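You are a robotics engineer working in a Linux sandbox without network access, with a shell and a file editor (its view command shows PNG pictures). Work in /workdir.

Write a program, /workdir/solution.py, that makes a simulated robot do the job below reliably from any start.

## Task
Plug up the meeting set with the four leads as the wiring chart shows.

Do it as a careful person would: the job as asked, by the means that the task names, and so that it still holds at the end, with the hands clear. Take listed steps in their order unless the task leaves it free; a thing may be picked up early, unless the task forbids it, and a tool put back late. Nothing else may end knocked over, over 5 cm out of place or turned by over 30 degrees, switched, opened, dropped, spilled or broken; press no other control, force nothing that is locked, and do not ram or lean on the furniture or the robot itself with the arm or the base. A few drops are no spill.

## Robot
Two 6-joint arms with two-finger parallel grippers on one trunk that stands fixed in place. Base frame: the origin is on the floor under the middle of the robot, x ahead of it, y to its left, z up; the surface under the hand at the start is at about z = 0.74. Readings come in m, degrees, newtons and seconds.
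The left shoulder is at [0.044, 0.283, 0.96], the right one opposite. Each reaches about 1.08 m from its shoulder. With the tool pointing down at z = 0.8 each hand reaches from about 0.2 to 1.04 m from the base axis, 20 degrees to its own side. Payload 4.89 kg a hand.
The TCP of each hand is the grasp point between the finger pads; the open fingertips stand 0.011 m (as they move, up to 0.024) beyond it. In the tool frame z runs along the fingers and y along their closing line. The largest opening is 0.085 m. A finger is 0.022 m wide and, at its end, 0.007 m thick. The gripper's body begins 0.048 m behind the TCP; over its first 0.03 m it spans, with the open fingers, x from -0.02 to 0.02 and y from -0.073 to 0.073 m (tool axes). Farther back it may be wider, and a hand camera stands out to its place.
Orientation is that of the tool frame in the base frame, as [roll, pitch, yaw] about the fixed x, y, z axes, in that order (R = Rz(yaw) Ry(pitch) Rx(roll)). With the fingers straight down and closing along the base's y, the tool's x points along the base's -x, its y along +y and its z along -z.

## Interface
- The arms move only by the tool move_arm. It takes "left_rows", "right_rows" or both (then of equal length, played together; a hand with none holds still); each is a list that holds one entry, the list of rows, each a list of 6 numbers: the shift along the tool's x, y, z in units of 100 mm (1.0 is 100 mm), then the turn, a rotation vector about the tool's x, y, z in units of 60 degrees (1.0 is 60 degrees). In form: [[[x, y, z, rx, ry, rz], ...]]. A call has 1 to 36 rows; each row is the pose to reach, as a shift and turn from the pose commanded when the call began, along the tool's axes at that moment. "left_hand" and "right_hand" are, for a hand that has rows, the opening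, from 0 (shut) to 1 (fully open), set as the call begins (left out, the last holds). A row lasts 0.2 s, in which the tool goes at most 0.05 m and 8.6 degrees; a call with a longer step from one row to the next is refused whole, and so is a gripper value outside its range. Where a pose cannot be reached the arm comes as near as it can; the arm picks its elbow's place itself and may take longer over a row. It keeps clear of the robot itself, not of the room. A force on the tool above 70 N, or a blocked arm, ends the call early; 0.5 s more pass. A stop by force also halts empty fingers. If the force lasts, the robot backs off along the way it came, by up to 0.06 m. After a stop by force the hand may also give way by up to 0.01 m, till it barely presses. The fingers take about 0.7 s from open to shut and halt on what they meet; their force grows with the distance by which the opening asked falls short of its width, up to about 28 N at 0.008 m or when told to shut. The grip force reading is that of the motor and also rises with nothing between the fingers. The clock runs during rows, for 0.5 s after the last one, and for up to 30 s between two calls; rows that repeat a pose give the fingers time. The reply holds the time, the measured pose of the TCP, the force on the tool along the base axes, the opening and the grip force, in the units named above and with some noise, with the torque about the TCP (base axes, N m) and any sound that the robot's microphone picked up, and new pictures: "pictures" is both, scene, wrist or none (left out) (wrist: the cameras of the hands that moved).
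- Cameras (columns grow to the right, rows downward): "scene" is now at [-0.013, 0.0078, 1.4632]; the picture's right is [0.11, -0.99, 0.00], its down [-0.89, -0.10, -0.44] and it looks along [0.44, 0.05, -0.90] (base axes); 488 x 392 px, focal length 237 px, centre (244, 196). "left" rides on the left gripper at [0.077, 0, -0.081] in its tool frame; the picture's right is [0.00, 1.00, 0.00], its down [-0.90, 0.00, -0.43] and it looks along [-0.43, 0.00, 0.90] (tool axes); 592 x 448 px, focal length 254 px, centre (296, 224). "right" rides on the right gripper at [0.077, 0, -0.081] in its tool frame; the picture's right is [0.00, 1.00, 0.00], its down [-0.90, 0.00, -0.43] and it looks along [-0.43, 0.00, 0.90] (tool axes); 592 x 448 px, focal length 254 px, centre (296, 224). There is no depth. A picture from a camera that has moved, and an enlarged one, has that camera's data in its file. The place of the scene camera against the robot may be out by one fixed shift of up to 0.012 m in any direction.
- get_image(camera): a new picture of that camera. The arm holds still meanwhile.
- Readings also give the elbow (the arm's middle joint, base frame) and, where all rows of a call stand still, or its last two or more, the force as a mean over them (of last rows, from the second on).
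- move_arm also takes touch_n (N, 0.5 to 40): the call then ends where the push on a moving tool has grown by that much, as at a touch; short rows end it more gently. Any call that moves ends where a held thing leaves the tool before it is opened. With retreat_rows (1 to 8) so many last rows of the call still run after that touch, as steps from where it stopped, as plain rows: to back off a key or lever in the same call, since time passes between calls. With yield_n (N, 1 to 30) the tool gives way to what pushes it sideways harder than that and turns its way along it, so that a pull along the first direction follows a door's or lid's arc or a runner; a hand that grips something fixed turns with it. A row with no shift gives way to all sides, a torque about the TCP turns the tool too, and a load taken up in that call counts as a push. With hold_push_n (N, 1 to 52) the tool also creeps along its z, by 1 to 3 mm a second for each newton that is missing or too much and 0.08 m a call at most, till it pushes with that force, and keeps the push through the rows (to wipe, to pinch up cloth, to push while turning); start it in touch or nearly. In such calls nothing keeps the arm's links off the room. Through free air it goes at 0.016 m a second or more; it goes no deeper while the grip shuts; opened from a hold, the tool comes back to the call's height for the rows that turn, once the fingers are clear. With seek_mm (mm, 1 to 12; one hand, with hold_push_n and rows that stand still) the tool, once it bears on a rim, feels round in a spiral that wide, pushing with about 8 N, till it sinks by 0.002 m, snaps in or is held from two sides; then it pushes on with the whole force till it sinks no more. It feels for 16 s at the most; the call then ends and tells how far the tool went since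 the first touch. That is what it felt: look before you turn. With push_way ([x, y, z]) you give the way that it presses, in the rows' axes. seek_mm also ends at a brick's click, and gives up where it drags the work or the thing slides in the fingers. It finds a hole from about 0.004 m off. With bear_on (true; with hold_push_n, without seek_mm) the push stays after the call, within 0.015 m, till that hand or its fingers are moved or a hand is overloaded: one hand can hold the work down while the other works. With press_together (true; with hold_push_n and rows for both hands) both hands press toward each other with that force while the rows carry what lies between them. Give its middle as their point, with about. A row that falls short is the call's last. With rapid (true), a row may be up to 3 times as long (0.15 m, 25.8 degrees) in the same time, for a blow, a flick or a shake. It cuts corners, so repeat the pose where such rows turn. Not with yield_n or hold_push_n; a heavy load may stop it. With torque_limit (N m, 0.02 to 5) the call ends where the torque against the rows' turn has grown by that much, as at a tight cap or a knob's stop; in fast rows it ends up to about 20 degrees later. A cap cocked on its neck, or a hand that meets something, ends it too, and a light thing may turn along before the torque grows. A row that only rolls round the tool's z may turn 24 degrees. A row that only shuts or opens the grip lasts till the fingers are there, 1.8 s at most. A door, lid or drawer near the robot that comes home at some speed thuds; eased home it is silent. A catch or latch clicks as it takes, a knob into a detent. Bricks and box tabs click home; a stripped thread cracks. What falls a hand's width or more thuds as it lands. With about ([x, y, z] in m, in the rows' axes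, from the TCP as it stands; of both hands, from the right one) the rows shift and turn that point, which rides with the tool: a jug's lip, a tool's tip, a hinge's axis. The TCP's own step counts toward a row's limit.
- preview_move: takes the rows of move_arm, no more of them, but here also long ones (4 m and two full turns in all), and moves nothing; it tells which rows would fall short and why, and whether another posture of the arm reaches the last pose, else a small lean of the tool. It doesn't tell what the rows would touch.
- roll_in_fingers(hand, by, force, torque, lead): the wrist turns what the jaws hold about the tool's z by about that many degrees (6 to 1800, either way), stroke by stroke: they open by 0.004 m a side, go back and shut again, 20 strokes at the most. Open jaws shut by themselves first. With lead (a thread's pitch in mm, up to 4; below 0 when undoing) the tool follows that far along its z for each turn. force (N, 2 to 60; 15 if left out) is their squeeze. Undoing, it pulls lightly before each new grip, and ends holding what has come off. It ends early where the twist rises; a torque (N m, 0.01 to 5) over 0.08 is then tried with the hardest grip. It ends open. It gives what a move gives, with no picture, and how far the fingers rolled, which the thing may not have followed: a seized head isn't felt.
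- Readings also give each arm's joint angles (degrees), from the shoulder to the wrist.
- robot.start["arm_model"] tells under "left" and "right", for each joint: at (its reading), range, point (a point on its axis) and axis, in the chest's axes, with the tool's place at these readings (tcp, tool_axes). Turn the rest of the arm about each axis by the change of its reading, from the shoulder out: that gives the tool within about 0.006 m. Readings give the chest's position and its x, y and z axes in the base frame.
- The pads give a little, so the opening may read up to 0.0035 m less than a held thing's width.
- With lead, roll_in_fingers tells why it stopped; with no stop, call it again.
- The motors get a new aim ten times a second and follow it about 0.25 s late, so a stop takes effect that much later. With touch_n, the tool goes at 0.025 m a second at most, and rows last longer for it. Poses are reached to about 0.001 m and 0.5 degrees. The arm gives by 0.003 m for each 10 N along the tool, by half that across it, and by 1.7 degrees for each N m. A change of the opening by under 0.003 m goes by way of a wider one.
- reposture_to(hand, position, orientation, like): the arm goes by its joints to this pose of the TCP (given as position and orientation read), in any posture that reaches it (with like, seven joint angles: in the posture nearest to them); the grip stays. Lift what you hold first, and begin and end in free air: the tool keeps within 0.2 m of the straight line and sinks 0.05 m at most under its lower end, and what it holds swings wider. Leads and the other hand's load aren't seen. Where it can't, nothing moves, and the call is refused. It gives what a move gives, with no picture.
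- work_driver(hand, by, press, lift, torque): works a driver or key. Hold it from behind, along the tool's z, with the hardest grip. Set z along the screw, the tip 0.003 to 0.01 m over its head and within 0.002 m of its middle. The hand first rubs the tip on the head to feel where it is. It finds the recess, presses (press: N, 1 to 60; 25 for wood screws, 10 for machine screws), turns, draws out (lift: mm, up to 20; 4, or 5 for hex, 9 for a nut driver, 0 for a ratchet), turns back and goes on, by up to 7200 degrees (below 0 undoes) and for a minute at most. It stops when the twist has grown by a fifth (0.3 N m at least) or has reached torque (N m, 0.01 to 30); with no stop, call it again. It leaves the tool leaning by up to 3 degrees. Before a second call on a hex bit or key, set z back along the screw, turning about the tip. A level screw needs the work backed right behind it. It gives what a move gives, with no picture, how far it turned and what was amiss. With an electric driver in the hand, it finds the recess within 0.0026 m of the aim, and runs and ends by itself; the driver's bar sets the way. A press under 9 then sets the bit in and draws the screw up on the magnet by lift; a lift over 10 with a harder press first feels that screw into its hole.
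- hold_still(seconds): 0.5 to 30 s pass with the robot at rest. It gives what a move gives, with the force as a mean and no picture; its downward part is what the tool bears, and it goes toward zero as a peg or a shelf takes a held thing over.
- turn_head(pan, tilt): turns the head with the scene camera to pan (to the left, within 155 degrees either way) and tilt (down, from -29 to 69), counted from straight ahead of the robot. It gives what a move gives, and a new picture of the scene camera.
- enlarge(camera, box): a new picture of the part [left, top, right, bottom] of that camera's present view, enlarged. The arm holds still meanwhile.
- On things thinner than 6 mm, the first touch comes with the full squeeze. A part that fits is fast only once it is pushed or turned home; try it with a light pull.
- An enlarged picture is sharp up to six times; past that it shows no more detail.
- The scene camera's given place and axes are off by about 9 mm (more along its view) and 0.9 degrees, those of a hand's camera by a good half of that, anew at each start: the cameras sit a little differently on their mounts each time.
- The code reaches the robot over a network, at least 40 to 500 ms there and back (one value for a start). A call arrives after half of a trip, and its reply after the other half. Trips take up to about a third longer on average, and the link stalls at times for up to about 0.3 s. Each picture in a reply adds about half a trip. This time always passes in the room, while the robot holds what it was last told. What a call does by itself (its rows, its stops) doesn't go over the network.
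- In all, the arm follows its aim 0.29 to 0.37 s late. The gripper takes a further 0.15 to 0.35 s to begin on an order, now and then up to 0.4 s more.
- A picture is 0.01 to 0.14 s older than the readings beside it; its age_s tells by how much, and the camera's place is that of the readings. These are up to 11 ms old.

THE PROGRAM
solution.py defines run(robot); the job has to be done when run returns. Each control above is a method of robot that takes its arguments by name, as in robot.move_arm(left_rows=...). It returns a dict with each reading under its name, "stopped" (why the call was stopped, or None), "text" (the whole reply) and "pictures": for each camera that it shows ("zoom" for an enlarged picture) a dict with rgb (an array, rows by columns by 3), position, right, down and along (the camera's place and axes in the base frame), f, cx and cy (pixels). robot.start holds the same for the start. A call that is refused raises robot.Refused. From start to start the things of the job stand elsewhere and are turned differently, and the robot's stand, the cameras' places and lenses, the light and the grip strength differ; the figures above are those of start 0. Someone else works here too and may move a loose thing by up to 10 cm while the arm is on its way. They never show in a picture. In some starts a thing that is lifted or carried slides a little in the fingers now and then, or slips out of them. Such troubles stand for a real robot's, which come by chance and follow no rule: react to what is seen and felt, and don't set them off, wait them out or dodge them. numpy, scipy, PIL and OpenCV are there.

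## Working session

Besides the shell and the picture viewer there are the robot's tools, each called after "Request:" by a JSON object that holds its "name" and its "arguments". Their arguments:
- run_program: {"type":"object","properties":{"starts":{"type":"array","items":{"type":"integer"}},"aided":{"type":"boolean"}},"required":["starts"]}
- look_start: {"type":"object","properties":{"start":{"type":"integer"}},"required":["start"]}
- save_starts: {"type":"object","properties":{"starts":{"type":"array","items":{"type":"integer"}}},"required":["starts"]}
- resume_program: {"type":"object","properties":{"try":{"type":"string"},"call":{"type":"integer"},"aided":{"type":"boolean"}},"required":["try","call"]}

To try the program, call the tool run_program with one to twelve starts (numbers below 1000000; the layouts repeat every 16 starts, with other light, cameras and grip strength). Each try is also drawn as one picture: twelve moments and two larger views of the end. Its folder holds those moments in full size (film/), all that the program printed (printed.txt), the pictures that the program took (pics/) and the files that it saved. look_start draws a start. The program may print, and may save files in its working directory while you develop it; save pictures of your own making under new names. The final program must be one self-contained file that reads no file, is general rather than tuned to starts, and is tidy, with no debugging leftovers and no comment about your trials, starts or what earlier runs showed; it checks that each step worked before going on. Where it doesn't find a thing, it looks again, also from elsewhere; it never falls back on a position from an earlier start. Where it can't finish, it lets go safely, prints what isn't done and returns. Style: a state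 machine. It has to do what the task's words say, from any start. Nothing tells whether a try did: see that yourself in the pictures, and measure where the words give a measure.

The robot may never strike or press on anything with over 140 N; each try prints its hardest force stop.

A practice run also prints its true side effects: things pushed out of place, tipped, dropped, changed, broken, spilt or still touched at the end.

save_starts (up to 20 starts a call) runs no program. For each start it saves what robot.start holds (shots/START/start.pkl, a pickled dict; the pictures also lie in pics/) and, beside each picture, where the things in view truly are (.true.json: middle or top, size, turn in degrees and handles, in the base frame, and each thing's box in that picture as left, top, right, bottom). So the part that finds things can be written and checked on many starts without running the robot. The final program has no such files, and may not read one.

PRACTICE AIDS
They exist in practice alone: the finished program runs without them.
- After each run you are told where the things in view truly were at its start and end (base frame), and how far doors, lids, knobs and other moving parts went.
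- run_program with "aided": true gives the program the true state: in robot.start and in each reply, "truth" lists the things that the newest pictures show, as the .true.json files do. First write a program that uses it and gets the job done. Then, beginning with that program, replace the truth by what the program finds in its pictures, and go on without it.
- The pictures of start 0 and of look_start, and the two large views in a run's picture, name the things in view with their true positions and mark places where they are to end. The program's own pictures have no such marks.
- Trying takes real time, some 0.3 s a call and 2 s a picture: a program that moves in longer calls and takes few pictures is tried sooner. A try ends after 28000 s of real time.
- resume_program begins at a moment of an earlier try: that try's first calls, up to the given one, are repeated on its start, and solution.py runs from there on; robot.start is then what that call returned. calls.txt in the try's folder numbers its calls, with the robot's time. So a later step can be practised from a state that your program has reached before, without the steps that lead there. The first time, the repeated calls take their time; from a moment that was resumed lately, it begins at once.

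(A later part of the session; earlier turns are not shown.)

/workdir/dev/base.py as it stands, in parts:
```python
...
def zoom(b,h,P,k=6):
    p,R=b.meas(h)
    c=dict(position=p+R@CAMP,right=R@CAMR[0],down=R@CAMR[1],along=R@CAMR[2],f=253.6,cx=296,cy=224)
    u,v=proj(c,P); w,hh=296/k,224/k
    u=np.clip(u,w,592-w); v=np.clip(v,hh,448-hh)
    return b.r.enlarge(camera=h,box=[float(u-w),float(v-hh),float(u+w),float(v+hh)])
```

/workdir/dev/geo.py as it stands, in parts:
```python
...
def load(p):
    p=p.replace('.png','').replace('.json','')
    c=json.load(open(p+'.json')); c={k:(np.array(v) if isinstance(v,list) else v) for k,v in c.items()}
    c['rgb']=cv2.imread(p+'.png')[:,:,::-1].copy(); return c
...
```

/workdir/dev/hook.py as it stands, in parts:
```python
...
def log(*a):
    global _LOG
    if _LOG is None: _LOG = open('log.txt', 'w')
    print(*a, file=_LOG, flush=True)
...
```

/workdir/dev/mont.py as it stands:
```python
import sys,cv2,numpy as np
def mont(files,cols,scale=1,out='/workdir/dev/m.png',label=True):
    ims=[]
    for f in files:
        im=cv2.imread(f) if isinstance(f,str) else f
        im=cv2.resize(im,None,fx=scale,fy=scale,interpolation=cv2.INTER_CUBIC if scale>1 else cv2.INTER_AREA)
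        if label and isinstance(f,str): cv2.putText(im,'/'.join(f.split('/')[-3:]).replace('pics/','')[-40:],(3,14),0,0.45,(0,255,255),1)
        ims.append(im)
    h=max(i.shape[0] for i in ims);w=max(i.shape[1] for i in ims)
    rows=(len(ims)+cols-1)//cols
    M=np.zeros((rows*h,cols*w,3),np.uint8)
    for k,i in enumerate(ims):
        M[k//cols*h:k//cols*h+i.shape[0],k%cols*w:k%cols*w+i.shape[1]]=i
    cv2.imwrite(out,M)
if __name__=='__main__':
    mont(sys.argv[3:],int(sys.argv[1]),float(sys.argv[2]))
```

```bash
cd /workdir && ls runs/011_start3 && sed -n '/^SURVEY/,$p' runs/011_start3/log.txt | head -150 | cut -c1-200
```

```text
cal.pkl
calls.txt
film
film.png
log.txt
pics
printed.txt
solution.py
SURVEY (t=54)
    #21 enlarge scene
    #22 enlarge scene
  seated []
  loose blue [-74.   29.  -25.5] [15.  0.  0.]
  loose blue [-92.  116.  -25.5] [15.  0.  0.]
  loose yellow [-91.  259.  -26.5] [0. 0. 0.]
  loose yellow [-102.   169.   -26.5] [-7.5  0.   0. ]
  loose red [ -82.  -222.   -26.5] [-22.5   0.    0. ]
  loose red [-109.  -305.   -26.5] [-15.   0.   0.]
  loose green [ -83. -135.  -26.] [0. 0. 0.]
  loose green [-85. -46. -26.] [0. 0. 0.]
CHOOSE (t=54)
    #23 preview ok
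  costs [(0, np.float64(4.2)), (2, np.float64(0.4)), (1, np.float64(0.6)), (3, np.float64(2.9)), (4, np.float64(3.1)), (6, np.float64(2.4)), (5, np.float64(0.4)), (7, np.float64(1.4))]
  plan blue [-74.   29.  -25.5] [15.  0.  0.] {'socket': 2, 'hand': 'left', 'lean': 15.0}
INSPECT (t=54)
    #24 t59.6 l n16 [-76.7  29.3 157.6] [179.7, -0.2, -164.9] F[0.34, -0.91, 0.2] w27.6 g0 left_hand=0.3176470588235294
    #25 enlarge left
      truth [-96. 114. -26.] yaw 11.0 tilt 90 [0.74, 0.753]
      truth [-78.  26. -26.] yaw 11.0 tilt 90 [0.74, 0.753]
      fit n=1 blue [-80.7  25.9 -24.2] [11.6 -0.  -0.3] share 1.00  change [-2.8 -0.4  1.5] [-0.3 -0.  -3.4]
    #26 t61.9 l n6 [-84.8  25.5  37.2] [-179.6, 15.1, -168.2] F[0.34, -0.23, 0.09] w27.6 g0 
    #27 enlarge left
      truth [-96. 114. -26.] yaw 11.0 tilt 90 [0.74, 0.753]
      truth [-78.  26. -26.] yaw 11.0 tilt 90 [0.74, 0.753]
      fit n=2 blue [-80.4  25.7 -24.6] [11.7  2.9 -1.6] share 1.00  change [-2.7 -0.6  1.1] [-1.5  3.  -3.3]
GRASP (t=62)
    #28 t63.2 l n1 [-86.3  23.6  15.9] [179.8, 12.1, -168.3] F[-0.1, 0.4, 0.1] w27.6 g0 
    #29 t64.9 l n2 [-86.5  23.8  -3.4] [179.8, 12.1, -168.3] F[0.1, -0.2, -0.4] w27.6 g0 touch_n=8.0
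    #30 t66.7 l n5 [-85.5  24.9  -3.3] [-179.7, 12.0, -168.2] F[-0.09, 0.05, 0.04] w15.5 g20 left_hand=0.0
    #31 enlarge left
      truth [-96. 114. -26.] yaw 11.0 tilt 90 [0.74, 0.753]
      truth [-78.  27. -25.] yaw 12.0 tilt 90 [0.74, 0.753]
      fit n=1 blue [-80.1  25.7 -23.9] [11.5  5.7 -0.3] share 0.76  change [ 0.3 -0.2  0.7] [-0.   2.7 -0.2]
CARRY (t=67)
    #32 t69.9 l n11 [-42.3  71.9  21. ] [179.7, 15.1, -180.0] F[0.06, -0.04, -0.25] w15.5 g20 
ALIGN (t=70)
    #33 enlarge left
      truth [-95. 118. -26.] yaw 1.0 tilt 90 [0.74, 0.753]
      truth [-33.  72.   0.] yaw 0.0 tilt 93 [0.764, 0.779]
      fit n=1 blue [-35.2  71.    0.2] [-0.2  1.3  0.3] share 0.73  change [ 0.9 -0.9  0.2] [ 0.   1.5 -0.3]
PUSH (t=70)
    #34 t72.9 l n10 [-21.6  71.8  21.3] [180.0, 13.9, 179.6] F[-15.5, 0.6, 2.8] w15.5 g20 touch_n=20.0 | heard: snap
RELEASE (t=73)
    #35 t75.5 l n5 [-21.6  71.8  21.4] [180.0, 13.8, 179.6] F[-0.13, 0.12, -0.1] w25.3 g0 left_hand=0.29411764705882354
    #36 t76.6 l n1 [-22.7  70.9  50.9] [-180.0, 14.8, 179.6] F[-1.3, -0.9, 0.1] w25.3 g0 
SURVEY (t=77)
    #37 t80.5 l n16 [-249.3  576.9  306.4] [-179.6, 0.1, -179.9] F[0.0, 0.5, 0.5] w25.3 g0 
    #38 enlarge scene
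    #39 enlarge scene
  seated [2]
  loose blue [-68.  139.  -25.5] [7.5 0.  0. ]
  loose yellow [-101.   169.   -26.5] [-7.5  0.   0. ]
  loose yellow [-93.  258.  -26.5] [-7.5  0.   0. ]
  loose red [ -82.  -221.   -26.5] [-15.   0.   0.]
  loose red [-110.  -305.   -26.5] [-15.   0.   0.]
  loose green [ -83. -135.  -26.] [0. 0. 0.]
  loose green [-85. -47. -26.] [0. 0. 0.]
CHOOSE (t=80)
    #40 preview ok
  costs [(0, np.float64(2.0)), (1, np.float64(0.9)), (3, np.float64(0.9)), (4, np.float64(3.0)), (6, np.float64(2.3)), (5, np.float64(0.4)), (7, np.float64(1.3))]
  plan green [-85. -47. -26.] [0. 0. 0.] {'socket': 5, 'hand': 'right', 'lean': 15.0}
INSPECT (t=80)
    #41 t85.7 r n14 [-90.8 -46.9 160.6] [179.9, -0.1, -180.0] F[0.6, 1.32, 0.21] w33.2 g0 right_hand=0.38823529411764707
    #42 enlarge right
      truth [-89. -49. -26.] yaw 0.0 tilt 90 [0.74, 0.752]
      truth [ -88. -139.  -26.] yaw 0.0 tilt 90 [0.74, 0.752]
      fit n=1 green [-86.7 -49.3 -27.7] [0.3 0.8 1. ] share 1.00  change [ 0.3  0.7 -1.9] [1.  0.8 0.3]
    #43 t88.0 r n6 [-93.  -49.8  36.1] [-179.8, 14.0, -179.5] F[0.42, 0.42, -0.13] w33.2 g0 
    #44 enlarge right
      truth [-89. -49. -26.] yaw 0.0 tilt 90 [0.74, 0.752]
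      truth [ -88. -139.  -26.] yaw 0.0 tilt 90 [0.74, 0.752]
      fit n=2 green [-87.2 -49.3 -25.8] [0.3 0.7 0.3] share 1.00  change [-0.2  0.7 -0. ] [0.3 0.7 0.3]
GRASP (t=88)
    #45 t89.4 r n1 [-94.8 -49.5  15.7] [179.7, 14.5, -179.6] F[0.8, -0.1, -0.6] w33.2 g0 
    #46 t91.1 r n2 [-94.9 -49.2  -3.1] [-179.8, 14.4, 180.0] F[-0.7, -0.8, -0.4] w33.2 g0 touch_n=8.0
    #47 t92.8 r n5 [-95.  -49.6  -4.2] [-179.8, 14.5, -179.5] F[0.12, 0.11, 1.48] w20.7 g19 right_hand=0.0
    #48 enlarge right
      truth [-88. -50. -26.] yaw 0.0 tilt 90 [0.74, 0.752]
      truth [ -88. -139.  -26.] yaw 0.0 tilt 90 [0.74, 0.752]
      fit n=1 green [-86.6 -49.5 -26.1] [ 0.6  0.6 -0.2] share 0.98  change [ 0.6  0.1 -0.3] [-0.  -0.1  0.1]
CARRY (t=93)
    #49 t95.8 r n10 [-39.3 -71.6  20.6] [179.7, 14.9, 179.9] F[0.46, 0.39, -0.57] w20.7 g20 
ALIGN (t=96)
    #50 enlarge right
      truth [-32. -71.  -1.] yaw 0.0 tilt 90 [0.765, 0.777]
      truth [ -88. -139.  -26.] yaw 0.0 tilt 90 [0.74, 0.752]
      fit n=1 green [-30.  -71.4  -2. ] [ 0.2 -0.2  0.2] share 0.98  change [ 1.4  0.  -1. ] [-0.1 -0.5  0.3]
    #51 t97.2 r n2 [-39.2 -72.6  21.4] [-179.8, 15.4, -179.9] F[-0.3, 0.8, 0.4] w20.7 g20 
    #52 t98.3 r n2 [-40.  -72.5  21.7] [179.8, 15.1, -179.6] F[-0.7, 0.1, -0.7] w20.7 g20 
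    #53 t99.5 r n2 [-40.  -71.1  21.4] [179.8, 15.1, 179.8] F[-0.4, 0.5, 0.1] w20.7 g20 
PUSH (t=100)
    #54 t102.0 r n9 [-22.  -72.3  21.8] [-179.6, 14.5, -179.8] F[-17.6, -0.7, 0.0] w20.7 g20 touch_n=20.0 | heard: snap
RELEASE (t=102)
    #55 t105.0 r n5 [-22.  -72.2  21.8] [-179.6, 14.5, -179.8] F[-0.1, 0.05, -0.09] w31.1 g0 right_hand=0.36470588235294116
    #56 t106.0 r n1 [-21.1 -72.4  53.3] [-179.7, 15.1, -179.8] F[0.0, -0.3, -0.3] w31.1 g0 
SURVEY (t=106)
    #57 t109.7 r n15 [-252.5 -526.4  307.3] [179.9, 0.3, -179.7] F[-0.4, 0.2, -0.2] w31.1 g0 
    #58 enlarge scene
    #59 enlarge scene
  seated [2, 5]
  loose blue [-70.  139.  -25.5] [7.5 0.  0. ]
  loose yellow [-101.   169.   -26.5] [-7.5  0.   0. ]
  loose yellow [-91.  259.  -26.5] [0. 0. 0.]
  loose red [ -82.  -221.   -26.5] [-15.   0.   0.]
  loose red [-110.  -306.   -26.5] [-22.5   0.    0. ]
  loose green [ -63. -154.  -26.] [-15.   0.   0.]
CHOOSE (t=110)
    #60 preview ok
  costs [(0, np.float64(2.0)), (1, np.float64(0.9)), (3, np.float64(0.9)), (4, np.float64(1.0)), (6, np.float64(2.9)), (7, np.float64(0.2))]
  plan green [ -63. -154.  -26.] [-15.   0.   0.] {'socket': 7, 'hand': 'right', 'lean': 15.0}
INSPECT (t=110)
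    #61 t114.2 r n12 [ -61.  -154.4  156.3] [179.9, -0.2, 164.8] F[0.82, 0.81, -0.09] w33.3 g0 right_hand=0.38823529411764707
    #62 enlarge right
      truth [-15. -72.   0.] yaw 0.0 tilt 90 [0.766, 0.778]
      truth [ -67. -159.  -26.] yaw -18.0 tilt 90 [0.74, 0.752]
      fit n=1 green [ -65.4 -159.2  -29. ] [-17.7  -0.7   1.5] share 1.00  change [-0.1 -1.2 -3.2] [ 1.5 -0.7 -2.7]
    #63 t116.8 r n6 [ -73.9 -157.1   35.8] [-179.7, 15.6, 162.4] F[0.59, -0.19, 0.09] w33.3 g0 
    #64 enlarge right
      truth [-15. -72.   0.] yaw 0.0 tilt 90 [0.766, 0.778]
      truth [ -67. -159.  -26.] yaw -18.0 tilt 90 [0.74, 0.752]
      fit n=2 green [ -66.  -158.9  -26.6] [-17.7   0.2   0.5] share 1.00  change [-0.7 -1.2 -0.8] [ 0.5  0.2 -2.7]
GRASP (t=117)
    #65 t118.0 r n1 [ -72.8 -157.    16.7] [-180.0, 15.0, 162.3] F[-0.4, 0.3, -0.3] w33.3 g0 
    #66 t119.8 r n2 [ -73.9 -155.9   -3.7] [-180.0, 15.0, 162.3] F[0.0, -0.3, 0.1] w33.3 g0 touch_n=8.0
    #67 t121.5 r n5 [ -73.8 -157.2   -4.8] [-179.9, 14.5, 162.3] F[0.11, -0.1, 0.18] w20.7 g20 right_hand=0.0
    #68 enlarge right
      truth [-15. -72.   0.] yaw 0.0 tilt 90 [0.766, 0.778]
      truth [ -68. -159.  -26.] yaw -18.0 tilt 90 [0.74, 0.752]
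      fit n=1 green [ -65.1 -159.4  -26.8] [-17.6  -0.6  -0.1] share 1.00  change [ 1.   0.3 -0.2] [ 0.  -0.8  0.1]
CARRY (t=122)
    #69 t125.1 r n13 [ -40.2 -268.7   22.4] [180.0, 14.9, -179.9] F[0.28, 0.2, -0.16] w20.7 g20 
ALIGN (t=125)
    #70 enlarge right
      truth [-15. -72.   0.] yaw 0.0 tilt 90 [0.766, 0.778]
      truth [ -33. -268.    1.] yaw 0.0 tilt 91 [0.767, 0.78]
      fit n=1 green [ -30.3 -268.5    0.1] [ 0.1 -1.1  0.1] share 1.00  change [ 1.7  0.1 -0.5] [ 0.1 -1.   0. ]
    #71 t126.5 r n2 [ -39.  -266.5   21.5] [180.0, 14.4, -179.9] F[0.1, -1.0, 0.0] w20.7 g19 
    #72 t127.7 r n2 [ -38.7 -266.7   22.6] [180.0, 15.0, -179.9] F[0.7, 0.0, 0.3] w20.7 g20 
    #73 t128.8 r n2 [ -40.6 -266.6   21.9] [180.0, 14.9, -179.9] F[-0.5, -0.6, -0.3] w20.7 g20 
PUSH (t=129)
    #74 t131.0 r n10 [ -30.6 -266.    20.8] [-180.0, 14.0, -179.8] F[-3.0, -0.7, -0.9] w21.1 g20 touch_n=20.0 | stopped in row 8 (right hand): the force on the tool changed by as much as was asked; th
    #75 t132.2 r n2 [ -39.  -268.    21.3] [179.6, 15.3, 179.7] F[-0.2, 0.4, 0.3] w21.1 g19 
  !!  the plug did not go home
RECOVER (t=132)
RELEASE (t=132)
    #76 t134.3 r n5 [ -39.  -268.    21.3] [179.7, 15.3, 179.7] F[0.1, 0.13, 0.22] w31.3 g0 right_hand=0.36470588235294116
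    #77 t135.2 r n1 [ -45.5 -268.1   51.8] [179.7, 15.4, 179.7] F[-0.4, 0.1, 0.3] w31.3 g0 
SURVEY (t=135)
```

View /workdir/runs/011_start3/film.png

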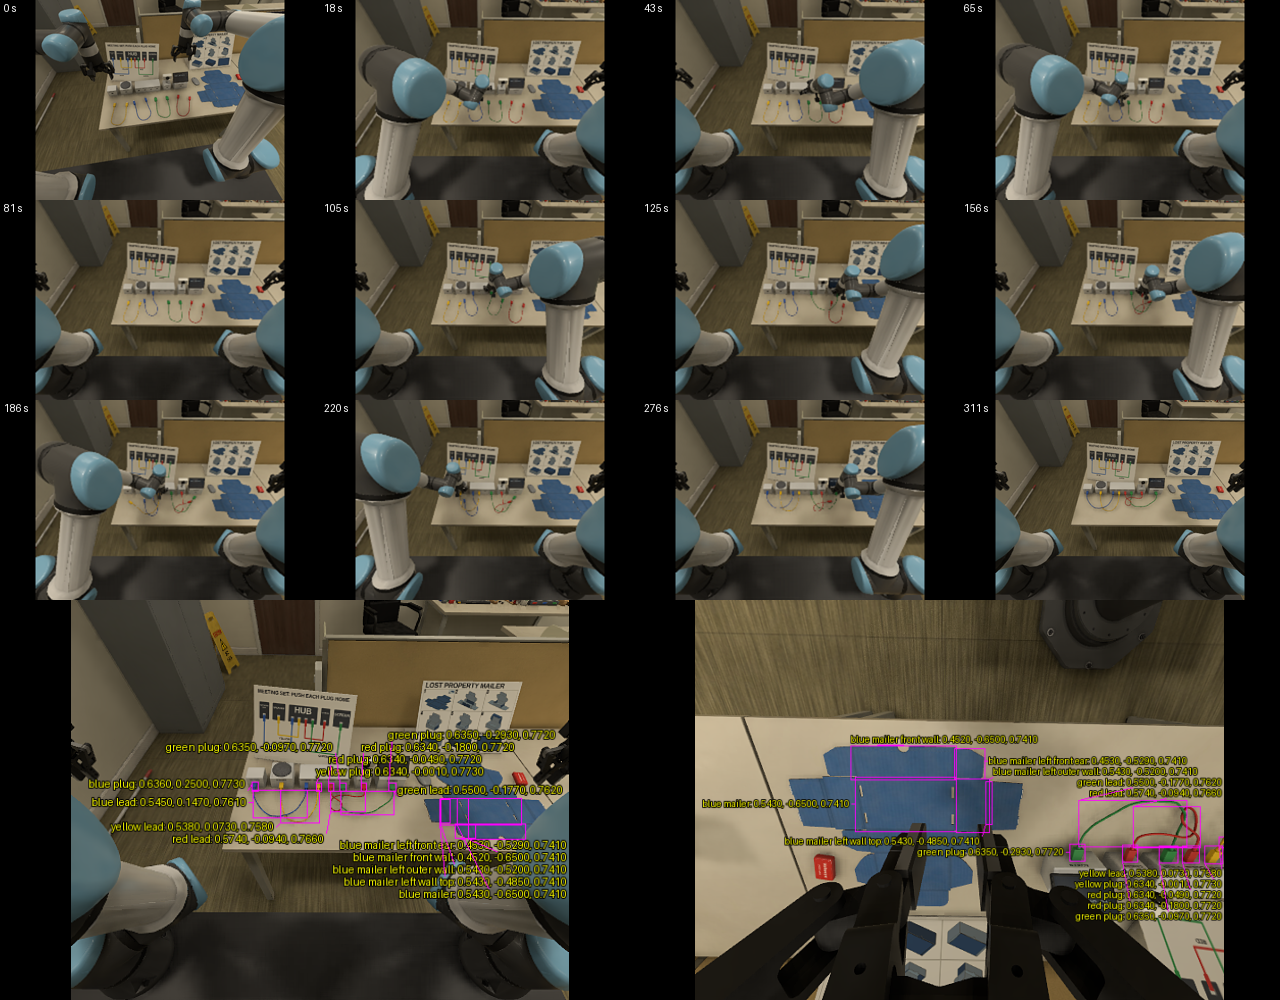

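```bash
cd /workdir && cat > dev/brief.sh <<'E'
#!/bin/bash
grep -E '^  plan|!!|heard|^FINISH|Traceback|Error|^TUG|^LAY' $1/log.txt | cut -c1-${2:-170} | uniq | head -${3:-60}
E
chmod +x dev/brief.sh; dev/brief.sh runs/011_start4; echo; dev/brief.sh runs/011_start0 170 30; grep -n -m1 -B22 'RELEASE.*\n*' runs/011_start0/log.txt >/dev/null; n=$(grep -n -m1 '!!' runs/011_start0/log.txt | cut -d: -f1); sed -n "$((n-30)),$((n+8))p" runs/011_start0/log.txt | cut -c1-260
```

```text
  plan yellow [-110.   173.   -26.5] [15.  0.  0.] {'socket': 1, 'hand': 'left', 'lean': 15.0}
    #36 t72.3 l n9 [-22.9 170.3  21.1] [179.9, 13.8, 179.9] F[-17.6, 3.9, 4.5] w16.8 g37 touch_n=20.0 | heard: snap
  plan red [ -87.  -165.   -26.5] [0. 0. 0.] {'socket': 6, 'hand': 'right', 'lean': 15.0}
    #57 t100.9 r n9 [ -22.2 -155.    22.6] [180.0, 14.2, -179.7] F[-15.0, 1.6, 2.7] w16.8 g37 touch_n=20.0 | heard: snap
  plan blue [-28.  124.  -25.5] [-7.5  0.   0. ] {'socket': 0, 'hand': 'left', 'lean': 15.0}
  !!  the plug did not go home
  plan green [-107. -119.  -26.] [0. 0. 0.] {'socket': 7, 'hand': 'right', 'lean': 15.0}
    #99 t159.6 r n9 [ -22.1 -267.6   21.6] [-179.6, 14.8, -180.0] F[-14.1, -2.1, 0.6] w20.9 g38 touch_n=20.0 | heard: snap
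  plan blue [-44.   44.  -25.5] [-37.5   0.    0. ] {'socket': 2, 'hand': 'left', 'lean': 15.0}
    #117 t185.6 l n10 [-21.4  72.4  21.1] [179.6, 14.0, 180.0] F[-16.9, 1.1, 4.9] w15.0 g38 touch_n=20.0 | heard: snap
  plan yellow [-32.   68.  -26.5] [-7.5  0.   0. ] {'socket': 3, 'hand': 'left', 'lean': 15.0}
  !!  the plug is not where it was
  plan yellow [-32.   68.  -26.5] [-7.5  0.   0. ] {'socket': 3, 'hand': 'left', 'lean': 15.0}
  !!  the plug is not where it was
  plan blue [-42.  266.  -25.5] [37.5  0.   0. ] {'socket': 0, 'hand': 'left', 'lean': 15.0}
    #151 t235.1 l n10 [-22.4 275.1  20.2] [179.6, 14.1, 179.9] F[0.8, 0.1, 0.3] w15.0 g37 touch_n=20.0 | heard: snap | stopped in row 10 (left hand): the force on the too
  plan red [-69.  -62.  -26.5] [30.  0.  0.] {'socket': 4, 'hand': 'right', 'lean': 15.0}
    #174 t265.6 r n9 [-22.9 -24.2  21.2] [179.8, 14.2, 179.9] F[-14.1, -1.2, 1.7] w16.7 g38 touch_n=20.0 | heard: snap
  plan green [-124.   -9.  -26.] [82.5  0.   0. ] {'socket': 5, 'hand': 'right', 'lean': 15.0}
    #194 t296.4 r n9 [-21.1 -72.   19.8] [-180.0, 14.1, -180.0] F[-16.6, -0.1, 2.0] w21.1 g38 touch_n=20.0 | heard: snap
  plan yellow [-37.   71.  -26.5] [-45.   0.   0.] {'socket': 3, 'hand': 'left', 'lean': 15.0}
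  !!  stopped in row 6 (left hand): the held thing left the tool; the commanded pose is now the measured one
  !!  no loose plug is in reach

  plan blue [-27.  -12.  -25.5] [7.5 0.  0. ] {'socket': 2, 'hand': 'left', 'lean': 15.0}
    #36 t90.5 l n11 [-21.   71.9  22.2] [179.8, 14.0, 179.9] F[-19.2, 0.9, 2.5] w15.0 g28 touch_n=20.0 | heard: snap
  plan yellow [-115.   256.   -26.5] [7.5 0.  0. ] {'socket': 1, 'hand': 'right', 'lean': 10.0}
  !!  the arm fell short
  plan green [-148.  -19.  -26.] [30.  0.  0.] {'socket': 5, 'hand': 'right', 'lean': 15.0}
    #856 t1508.3 r n9 [-21.4 -71.9  22. ] [179.8, 14.2, -179.9] F[-12.7, 0.4, 1.7] w20.8 g28 touch_n=20.0 | heard: snap
  plan green [ -43. -123.  -26.] [15.  0.  0.] {'socket': 7, 'hand': 'right', 'lean': 15.0}
    #875 t1544.3 r n9 [ -21.  -267.2   21.9] [-179.6, 14.1, -179.9] F[-17.9, -1.3, 2.8] w21.2 g28 touch_n=20.0 | heard: snap
  plan red [-110.  -278.   -26.5] [-30.   0.   0.] {'socket': 6, 'hand': 'left', 'lean': 15.0}
    #896 t1584.5 l n9 [ -21.5 -155.1   22.7] [-179.9, 14.0, -179.9] F[-14.4, 2.9, 0.2] w16.8 g28 touch_n=20.0 | heard: snap
  plan red [ -61.  -193.   -26.5] [-67.5   0.    0. ] {'socket': 4, 'hand': 'right', 'lean': 15.0}
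    #914 t1620.4 r n9 [-20.9 -24.   22.5] [179.8, 14.9, 179.9] F[-13.9, 1.7, 1.9] w16.9 g28 touch_n=20.0 | heard: snap
  plan yellow [-110.   165.   -26.5] [0. 0. 0.] {'socket': 3, 'hand': 'left', 'lean': 15.0}
    #934 t1658.0 l n9 [-21.6  24.4  22.6] [180.0, 14.3, 179.5] F[-14.7, -0.7, 0.4] w17.3 g28 touch_n=20.0 | heard: snap
  plan blue [-42.   84.  -25.5] [165.   0.   0.] {'socket': 0, 'hand': 'right', 'lean': 15.0}
  !!  the plug does not show clearly
  plan blue [-42.   83.  -25.5] [165.   0.   0.] {'socket': 0, 'hand': 'right', 'lean': 15.0}
  !!  the plug does not show clearly
  plan blue [-44.   84.  -25.5] [165.   0.   0.] {'socket': 0, 'hand': 'right', 'lean': 15.0}
  !!  the plug does not show clearly
  plan blue [-44.   84.  -25.5] [165.   0.   0.] {'socket': 0, 'hand': 'right', 'lean': 15.0}
  !!  the plug does not show clearly
  plan blue [-42.   83.  -25.5] [165.   0.   0.] {'socket': 0, 'hand': 'right', 'lean': 15.0}
  !!  the plug does not show clearly
  plan blue [-42.   83.  -25.5] [165.   0.   0.] {'socket': 0, 'hand': 'right', 'lean': 15.0}
  !!  the plug is not where it was
  plan blue [-44.   84.  -25.5] [165.   0.   0.] {'socket': 0, 'hand': 'right', 'lean': 15.0}
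  !!  the plug does not show clearly
  plan blue [-44.   84.  -25.5] [165.   0.   0.] {'socket': 0, 'hand': 'right', 'lean': 15.0}
  !!  the plug does not show clearly
    #35 t87.2 l n2 [-43.1  72.   21.7] [-179.8, 14.5, 179.9] F[-0.4, -0.3, -0.6] w15.0 g28 
PUSH (t=87)
    #36 t90.5 l n11 [-21.   71.9  22.2] [179.8, 14.0, 179.9] F[-19.2, 0.9, 2.5] w15.0 g28 touch_n=20.0 | heard: snap
RELEASE (t=90)
    #37 t93.9 l n5 [-21.1  71.9  22.2] [179.8, 14.1, 180.0] F[-0.17, -0.16, 0.0] w24.9 g0 left_hand=0.29411764705882354
    #38 t95.2 l n1 [-21.   71.8  52.6] [179.8, 14.8, -179.8] F[-0.4, 0.3, 0.6] w24.9 g0 
SURVEY (t=95)
    #39 t99.1 l n14 [-48.8 524.6 308.8] [179.9, 0.3, -180.0] F[-0.5, 1.0, -0.2] w24.9 g0 
    #40 enlarge scene
    #41 enlarge scene
  seated [2]
  loose blue [-44.   84.  -25.5] [165.   0.   0.]
  loose yellow [-110.   165.   -26.5] [0. 0. 0.]
  loose yellow [-115.   256.   -26.5] [7.5 0.  0. ]
  loose red [-109.  -279.   -26.5] [-30.   0.   0.]
  loose red [ -64.  -201.   -26.5] [-30.   0.   0.]
  loose green [-104.  -96.  -26.] [30.  0.  0.]
  loose green [-149.  -18.  -26.] [30.  0.  0.]
CHOOSE (t=99)
    #42 preview right hand would fall short: row 9, 10, 11, 12 (row 9: the arm would meet the other arm; short by 0.014 m and 1.0 degrees; another posture of the arm reaches the last pose)
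    #43 preview ok
  costs [(0, np.float64(3.1)), (1, np.float64(0.7)), (3, np.float64(1.7)), (4, np.float64(1.6)), (6, np.float64(0.8)), (5, np.float64(0.7)), (7, np.float64(1.0))]
  plan yellow [-115.   256.   -26.5] [7.5 0.  0. ] {'socket': 1, 'hand': 'right', 'lean': 10.0}
INSPECT (t=99)
    #44 t107.7 r n21 [-115.1  256.1  161.1] [-179.8, 0.0, -172.6] F[0.21, 0.71, 0.22] w29.0 g0 right_hand=0.3411764705882353
    #45 enlarge right
      truth [-114.  255.  -27.] yaw 3.0 tilt 90 [0.74, 0.751]
      truth [-109.  165.  -27.] yaw 3.0 tilt 90 [0.74, 0.751]
      fit n=1 yellow [-113.7  254.5  -29.6] [ 3.3  0.8 -1.2] share 1.00  change [-0.7  0.5 -3.3] [-1.2  0.7  3.3]
    #46 t110.4 r n6 [-117.9  254.7   97.6] [179.9, 4.2, -174.5] F[0.8, -0.4, 0.8] w29.0 g0  | right hand out of reach, approached as far as the arm can: row 3 (row 3: the arm would meet the other arm; short by 0.03 m and 3.0 degrees)
  !!  the arm fell short
RECOVER (t=110)
RELEASE (t=110)
    #47 t113.2 r n5 [-117.9  254.7   97.7] [179.9, 4.3, -174.5] F[-0.05, -0.07, 0.15] w27.1 g0 right_hand=0.31764705882352945
    #48 t114.5 r n1 [-117.9  254.7   97.7] [179.9, 4.3, -174.5] F[-1.0, 0.3, -0.1] w27.1 g0  | right hand out of reach, approached as far as the arm can: row 1 (row 1: the arm would meet the other arm; short by 0.03 m and 0.0 degrees)
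  !!  the arm fell short
RECOVER (t=114)
RELEASE (t=114)
    #49 t116.6 r n5 [-117.9  254.7   97.7] [179.9, 4.3, -174.5] F[0.04, 0.1, -0.17] w27.1 g0 right_hand=0.31764705882352945grep: warning: stray \ before n
```

```bash
cd /workdir && cat > dev/surv.py <<'E'
import sys,glob,json
sys.path.insert(0,'/workdir/dev')
from mont import mont
import cv2,numpy as np
ims=[]
for d in sys.argv[1:]:
    zs=[]
    for f in sorted(glob.glob(d+'/pics/*zoom.json')):
        c=json.load(open(f))
        if c['position'][2]>1.35: zs.append(f.replace('.json','.png'))
    zs=zs[2:]
    for a,b in zip(zs[::2],zs[1::2]):
        im=np.hstack([cv2.imread(a)[30:-30],cv2.imread(b)[30:-30]]); cv2.putText(im,a.split('/')[-3]+' '+a.split('/')[-1][:3],(3,20),0,0.7,(0,255,255),2); ims.append(im)
mont(ims[:24],3,0.62)
E
python3 dev/surv.py runs/011_start4 runs/011_start3
```

```text
(no output)
```

View /workdir/dev/m.png

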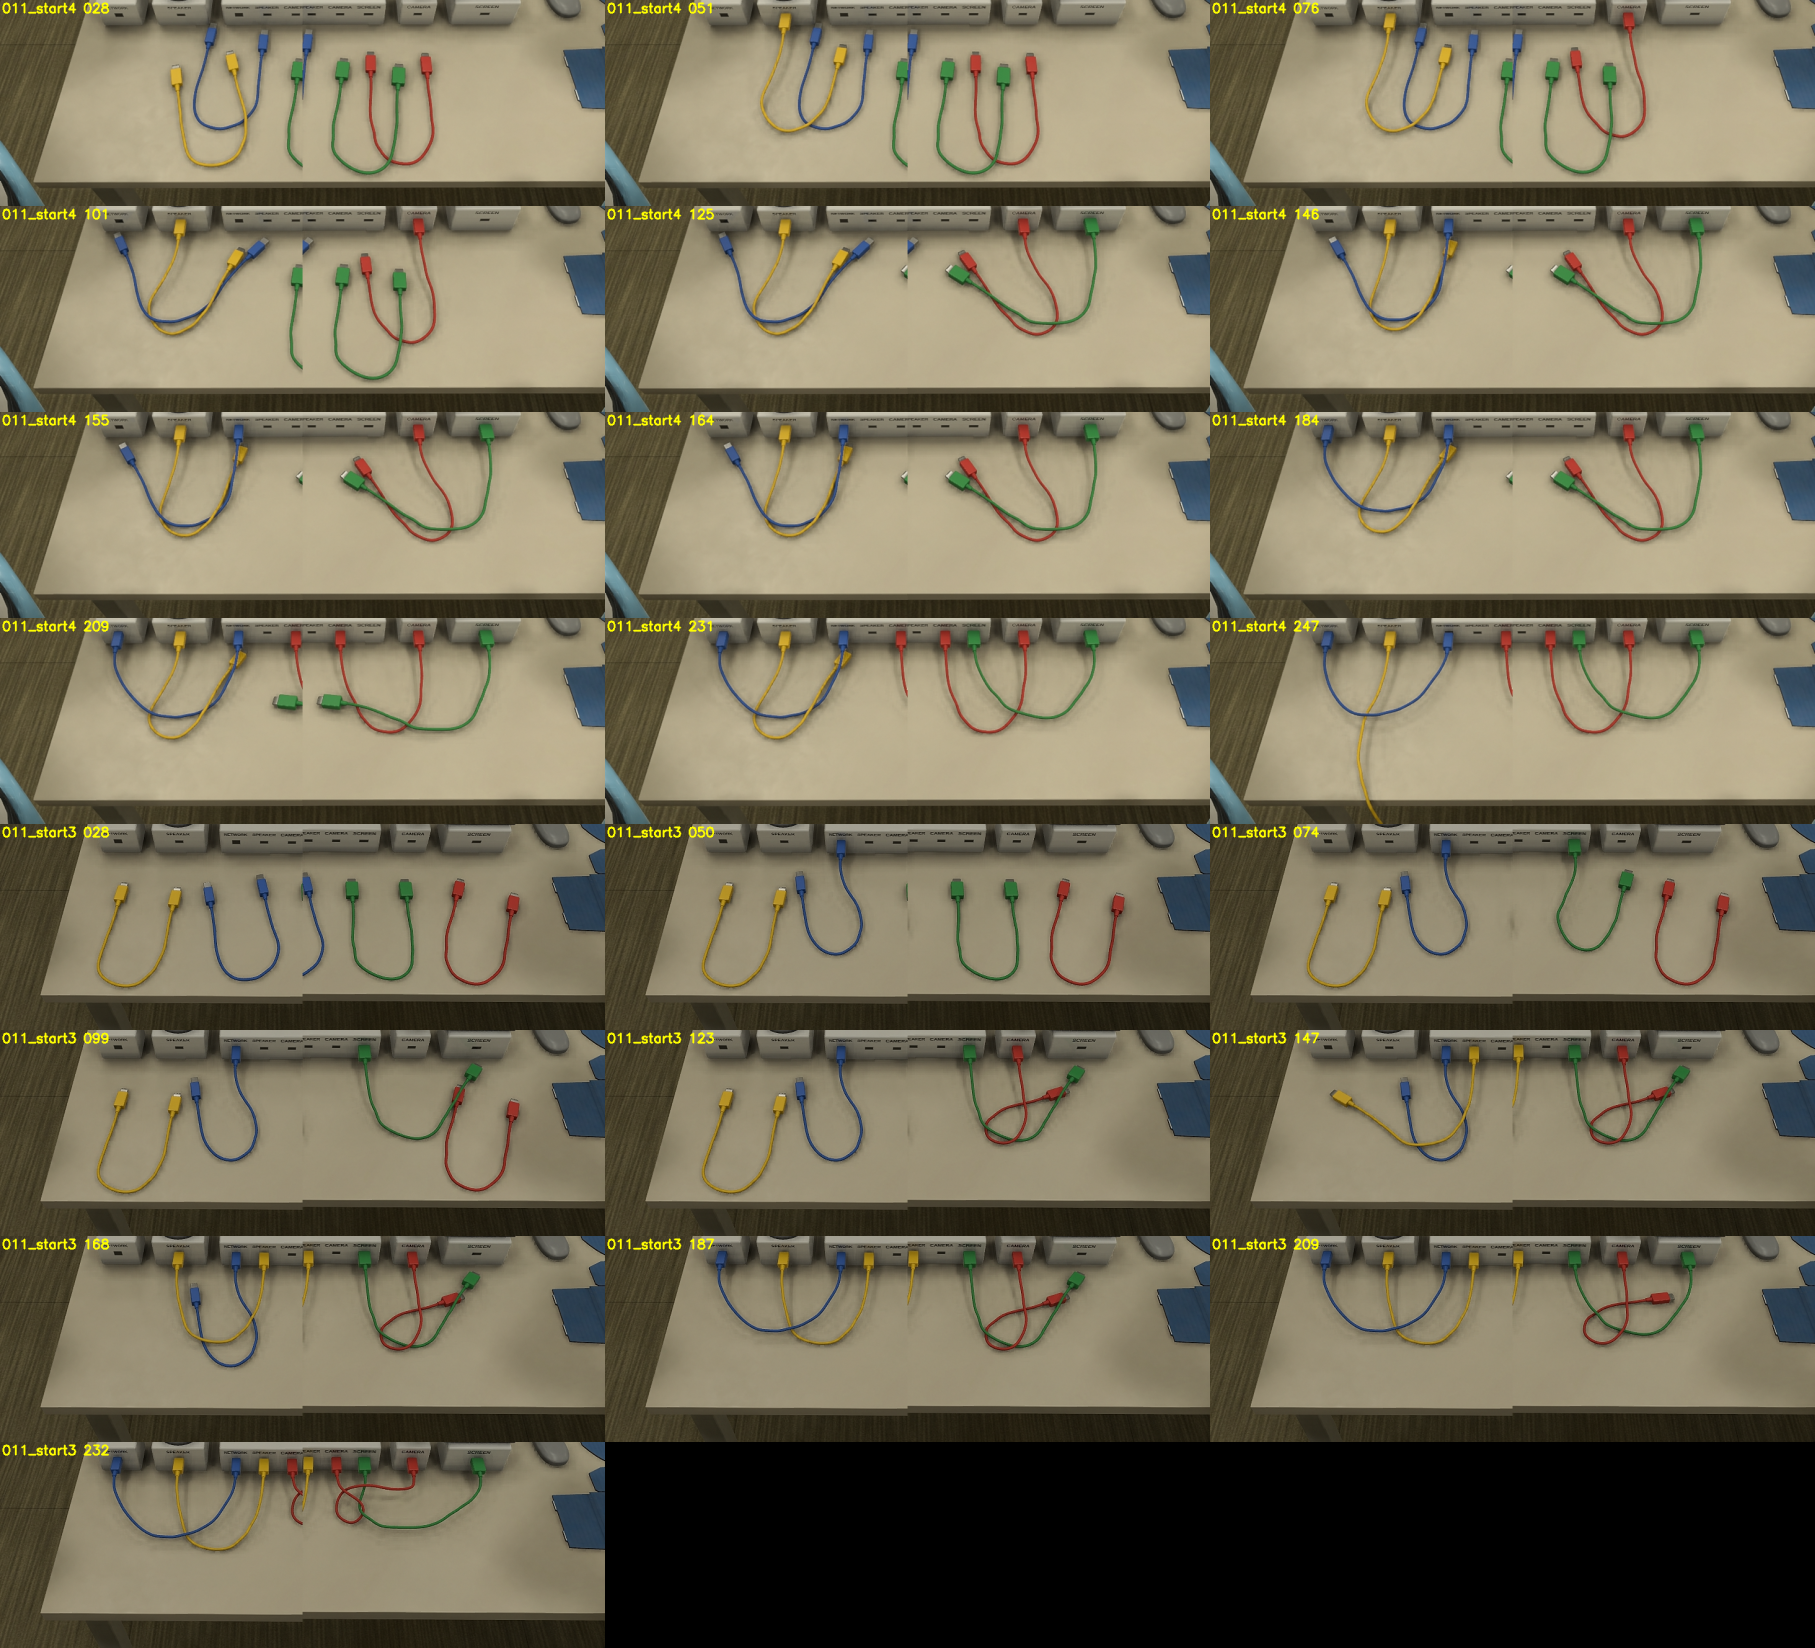

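```bash
cd /workdir && n=$(grep -n -m1 'did not go home' runs/011_start4/log.txt | cut -d: -f1); sed -n "$((n-32)),$((n))p" runs/011_start4/log.txt | cut -c1-230; echo; tail -48 runs/011_start4/log.txt | cut -c1-230; ls runs/011_start4/pics/*.png | tail -8; python3 dev/mont.py 3 1 $(ls runs/011_start4/pics/*.png | tail -5) $(ls runs/011_start4/pics/*.png | awk -F/ '{n=substr($4,1,3)+0; if(n>88&&n<101)print}' | tail -1)
```

```text
INSPECT (t=108)
    #64 t112.6 l n12 [-25.1 125.9 158.7] [179.9, -0.2, 172.8] F[0.52, -0.82, -0.27] w26.6 g0 left_hand=0.3176470588235294
    #65 enlarge left
      truth [-26. 120. -26.] yaw -7.0 tilt 90 [0.74, 0.753]
      truth [-40.  31. -26.] yaw -4.0 tilt 90 [0.74, 0.753]
      fit n=1 blue [-27.7 119.6 -23. ] [-7.  -0.6  0.1] share 1.00  change [-2.7  0.2  2.5] [ 0.1 -0.6  0.5]
    #66 t115.0 l n6 [-36.4 120.6  36.8] [180.0, 15.7, 172.9] F[0.4, 0.1, 0.03] w26.6 g0 
    #67 enlarge left
      truth [-26. 120. -26.] yaw -7.0 tilt 90 [0.74, 0.753]
      truth [-40.  31. -26.] yaw -4.0 tilt 90 [0.74, 0.753]
      fit n=2 blue [-27.3 119.8 -23.6] [-6.9  8.3  1.7] share 1.00  change [-2.4  0.5  1.9] [1.6 8.3 0.5]
GRASP (t=115)
    #68 t116.5 l n2 [-31.6 119.5  18.8] [-179.9, 6.9, 173.0] F[-0.6, -0.3, 0.5] w26.6 g0 
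    #69 t118.2 l n2 [-32.3 119.9  -2.7] [-179.8, 6.4, 173.5] F[-0.5, 0.1, -0.3] w26.6 g0 touch_n=8.0
    #70 t119.3 l n2 [-33.4 121.1  -1.7] [-179.9, 6.9, 173.0] F[-0.1, -0.6, -0.2] w26.6 g0 
    #71 t120.4 l n2 [-32.7 120.4  -2.6] [-179.9, 6.9, 173.0] F[-0.3, -0.6, 0.3] w26.6 g0 
    #72 t122.1 l n5 [-32.6 120.4  -1.6] [179.8, 6.4, 173.0] F[0.3, 0.13, 0.08] w14.9 g38 left_hand=0.0
    #73 enlarge left
      truth [-26. 119. -25.] yaw -7.0 tilt 89 [0.741, 0.754]
      truth [-40.  31. -26.] yaw -4.0 tilt 90 [0.74, 0.753]
      fit n=1 blue [-27.5 119.1 -24.1] [-7.1  2.  -0. ] share 0.78  change [ 0.  -0.6 -0.6] [-0.2 -6.3 -0.1]
CARRY (t=122)
    #74 t126.0 l n15 [-43.5 275.3  19.6] [-179.9, 14.8, 180.0] F[0.48, 0.04, -0.01] w14.9 g38 
ALIGN (t=126)
    #75 enlarge left
      truth [-33. 274.  -4.] yaw -2.0 tilt 117 [0.749, 0.786]
      truth [-41.  41. -26.] yaw -41.0 tilt 90 [0.74, 0.753]
      fit n=1 blue [-29.1 274.5  -5. ] [-0.1 -4.1 -0.3] share 0.87  change [ 5.8 -0.5 -3.5] [-0.2 -4.  -0.1]
    #76 t127.4 l n2 [-43.6 275.4  21.5] [-179.9, 14.8, 180.0] F[0.7, -0.3, 0.0] w14.9 g38 
PUSH (t=127)
    #77 t129.5 l n10 [-35.  274.5  21.2] [-180.0, 14.1, -179.9] F[-1.8, 0.0, -1.0] w14.9 g38 touch_n=20.0 | stopped in row 8 (left hand): the force on the tool changed by as much as was asked; the commanded pose now li
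    #78 t130.6 l n2 [-43.3 275.7  22.7] [179.5, 15.1, 180.0] F[0.4, -0.2, -0.2] w14.9 g38 
  !!  the plug did not go home

    #195 t299.1 r n5 [-21.1 -72.   19.8] [-180.0, 14.1, 179.9] F[-0.07, 0.28, 0.07] w30.8 g0 right_hand=0.36470588235294116
    #196 t300.0 r n1 [-21.3 -72.1  49. ] [-180.0, 15.1, 179.9] F[-0.2, 0.7, 0.7] w30.8 g0 
SURVEY (t=300)
    #197 t303.9 r n16 [-151.4 -572.8  308. ] [179.7, 0.1, -180.0] F[0.0, 0.0, 0.0] w30.8 g0 
    #198 enlarge scene
    #199 enlarge scene
  seated [0, 1, 2, 4, 5, 6, 7]
  loose yellow [-37.   71.  -26.5] [-45.   0.   0.]
CHOOSE (t=304)
    #200 preview ok
  costs [(3, np.float64(6.0))]
  plan yellow [-37.   71.  -26.5] [-45.   0.   0.] {'socket': 3, 'hand': 'left', 'lean': 15.0}
INSPECT (t=304)
    #201 t308.6 l n13 [-39.6  69.8 156.4] [-179.8, -0.2, 135.1] F[0.52, -0.94, 0.06] w28.9 g0 left_hand=0.3411764705882353
    #202 enlarge left
      truth [-16. 170.  -0.] yaw 0.0 tilt 91 [0.766, 0.778]
      truth [-38.  74. -26.] yaw -30.0 tilt 88 [0.74, 0.753]
      fit n=1 yellow [-40.   75.5 -26.9] [-29.9  -2.   -2.7] share 0.57  change [ 2.5 -0.3 -0.5] [-2.7 -2.   0. ]
    #203 t311.1 l n7 [-46.2  81.2  37.8] [179.9, 17.1, 150.0] F[-0.04, 0.28, 0.12] w28.9 g0 
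    #204 enlarge left
      truth [-16. 170.  -0.] yaw 0.0 tilt 91 [0.766, 0.778]
      truth [-38.  74. -26.] yaw -30.0 tilt 88 [0.74, 0.753]
      fit n=2 yellow [-35.8  73.  -27. ] [-29.5   1.8  -0.6] share 0.61  change [ 7.3 -0.4 -0.6] [-0.6  1.8  0.5]
GRASP (t=311)
    #205 t312.4 l n1 [-42.2  77.4  16.5] [-180.0, 13.3, 150.6] F[0.0, -0.6, -0.2] w28.9 g0 
    #206 t314.1 l n2 [-42.1  76.6  -4.8] [180.0, 13.3, 150.0] F[-0.4, 1.3, -0.4] w28.9 g0 touch_n=8.0
    #207 t315.8 l n5 [-42.1  77.2  -4.5] [-180.0, 13.2, 150.7] F[0.3, 2.3, 0.05] w17.2 g38 left_hand=0.0
    #208 enlarge left
      truth [-16. 170.  -0.] yaw 0.0 tilt 91 [0.766, 0.778]
      truth [-38.  75. -26.] yaw -30.0 tilt 89 [0.74, 0.752]
      fit n=1 yellow [-36.2  73.7 -27. ] [-29.6   0.6   0.1] share 0.57  change [-0.6 -0.2 -0. ] [ 0.1 -1.2 -0.3]
CARRY (t=316)
    #209 t317.9 l n12 [-55.6  72.4  53.1] [179.9, 13.5, 152.7] F[0.6, 0.8, -0.1] w0.0 g31  | stopped in row 6 (left hand): the held thing left the tool; the commanded pose is now the measured one
  !!  stopped in row 6 (left hand): the held thing left the tool; the commanded pose is now the measured one
RECOVER (t=318)
RELEASE (t=318)
    #210 t320.2 l n5 [-55.5  72.2  53.3] [179.9, 13.5, 152.6] F[0.11, 0.06, 0.0] w26.6 g0 left_hand=0.31764705882352945
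    #211 t321.1 l n1 [-60.6  72.3  82. ] [179.9, 13.5, 152.6] F[0.5, 0.2, -0.3] w26.6 g0 
SURVEY (t=321)
    #212 t324.4 l n13 [-151.1  526.1  310.6] [-179.8, 0.1, 179.9] F[-1.1, 0.0, 0.3] w26.6 g0 
    #213 enlarge scene
    #214 enlarge scene
  seated [0, 1, 2, 4, 5, 6, 7]
  loose yellow [-333.   139.   -26.5] [-142.5    0.     0. ]
CHOOSE (t=324)
    #215 preview right hand would fall short: row 7, 8, 9, 10, 11, 12 (row 7: joint 6 at its end (1 is at the shoulder); short by 0.108 m and 21.0 degrees; another posture of the arm reaches the last pose)
    #216 preview right hand would fall short: row 7, 8, 9, 10, 11, 12 (row 7: joint 6 at its end (1 is at the shoulder); short by 0.108 m and 21.0 degrees; another posture of the arm reaches the last pose)
  !!  no loose plug is in reach
runs/011_start4/pics/222_zoom.png
runs/011_start4/pics/231_zoom.png
runs/011_start4/pics/232_zoom.png
runs/011_start4/pics/235_zoom.png
runs/011_start4/pics/237_zoom.png
runs/011_start4/pics/242_zoom.png
runs/011_start4/pics/247_zoom.png
runs/011_start4/pics/248_zoom.png
```

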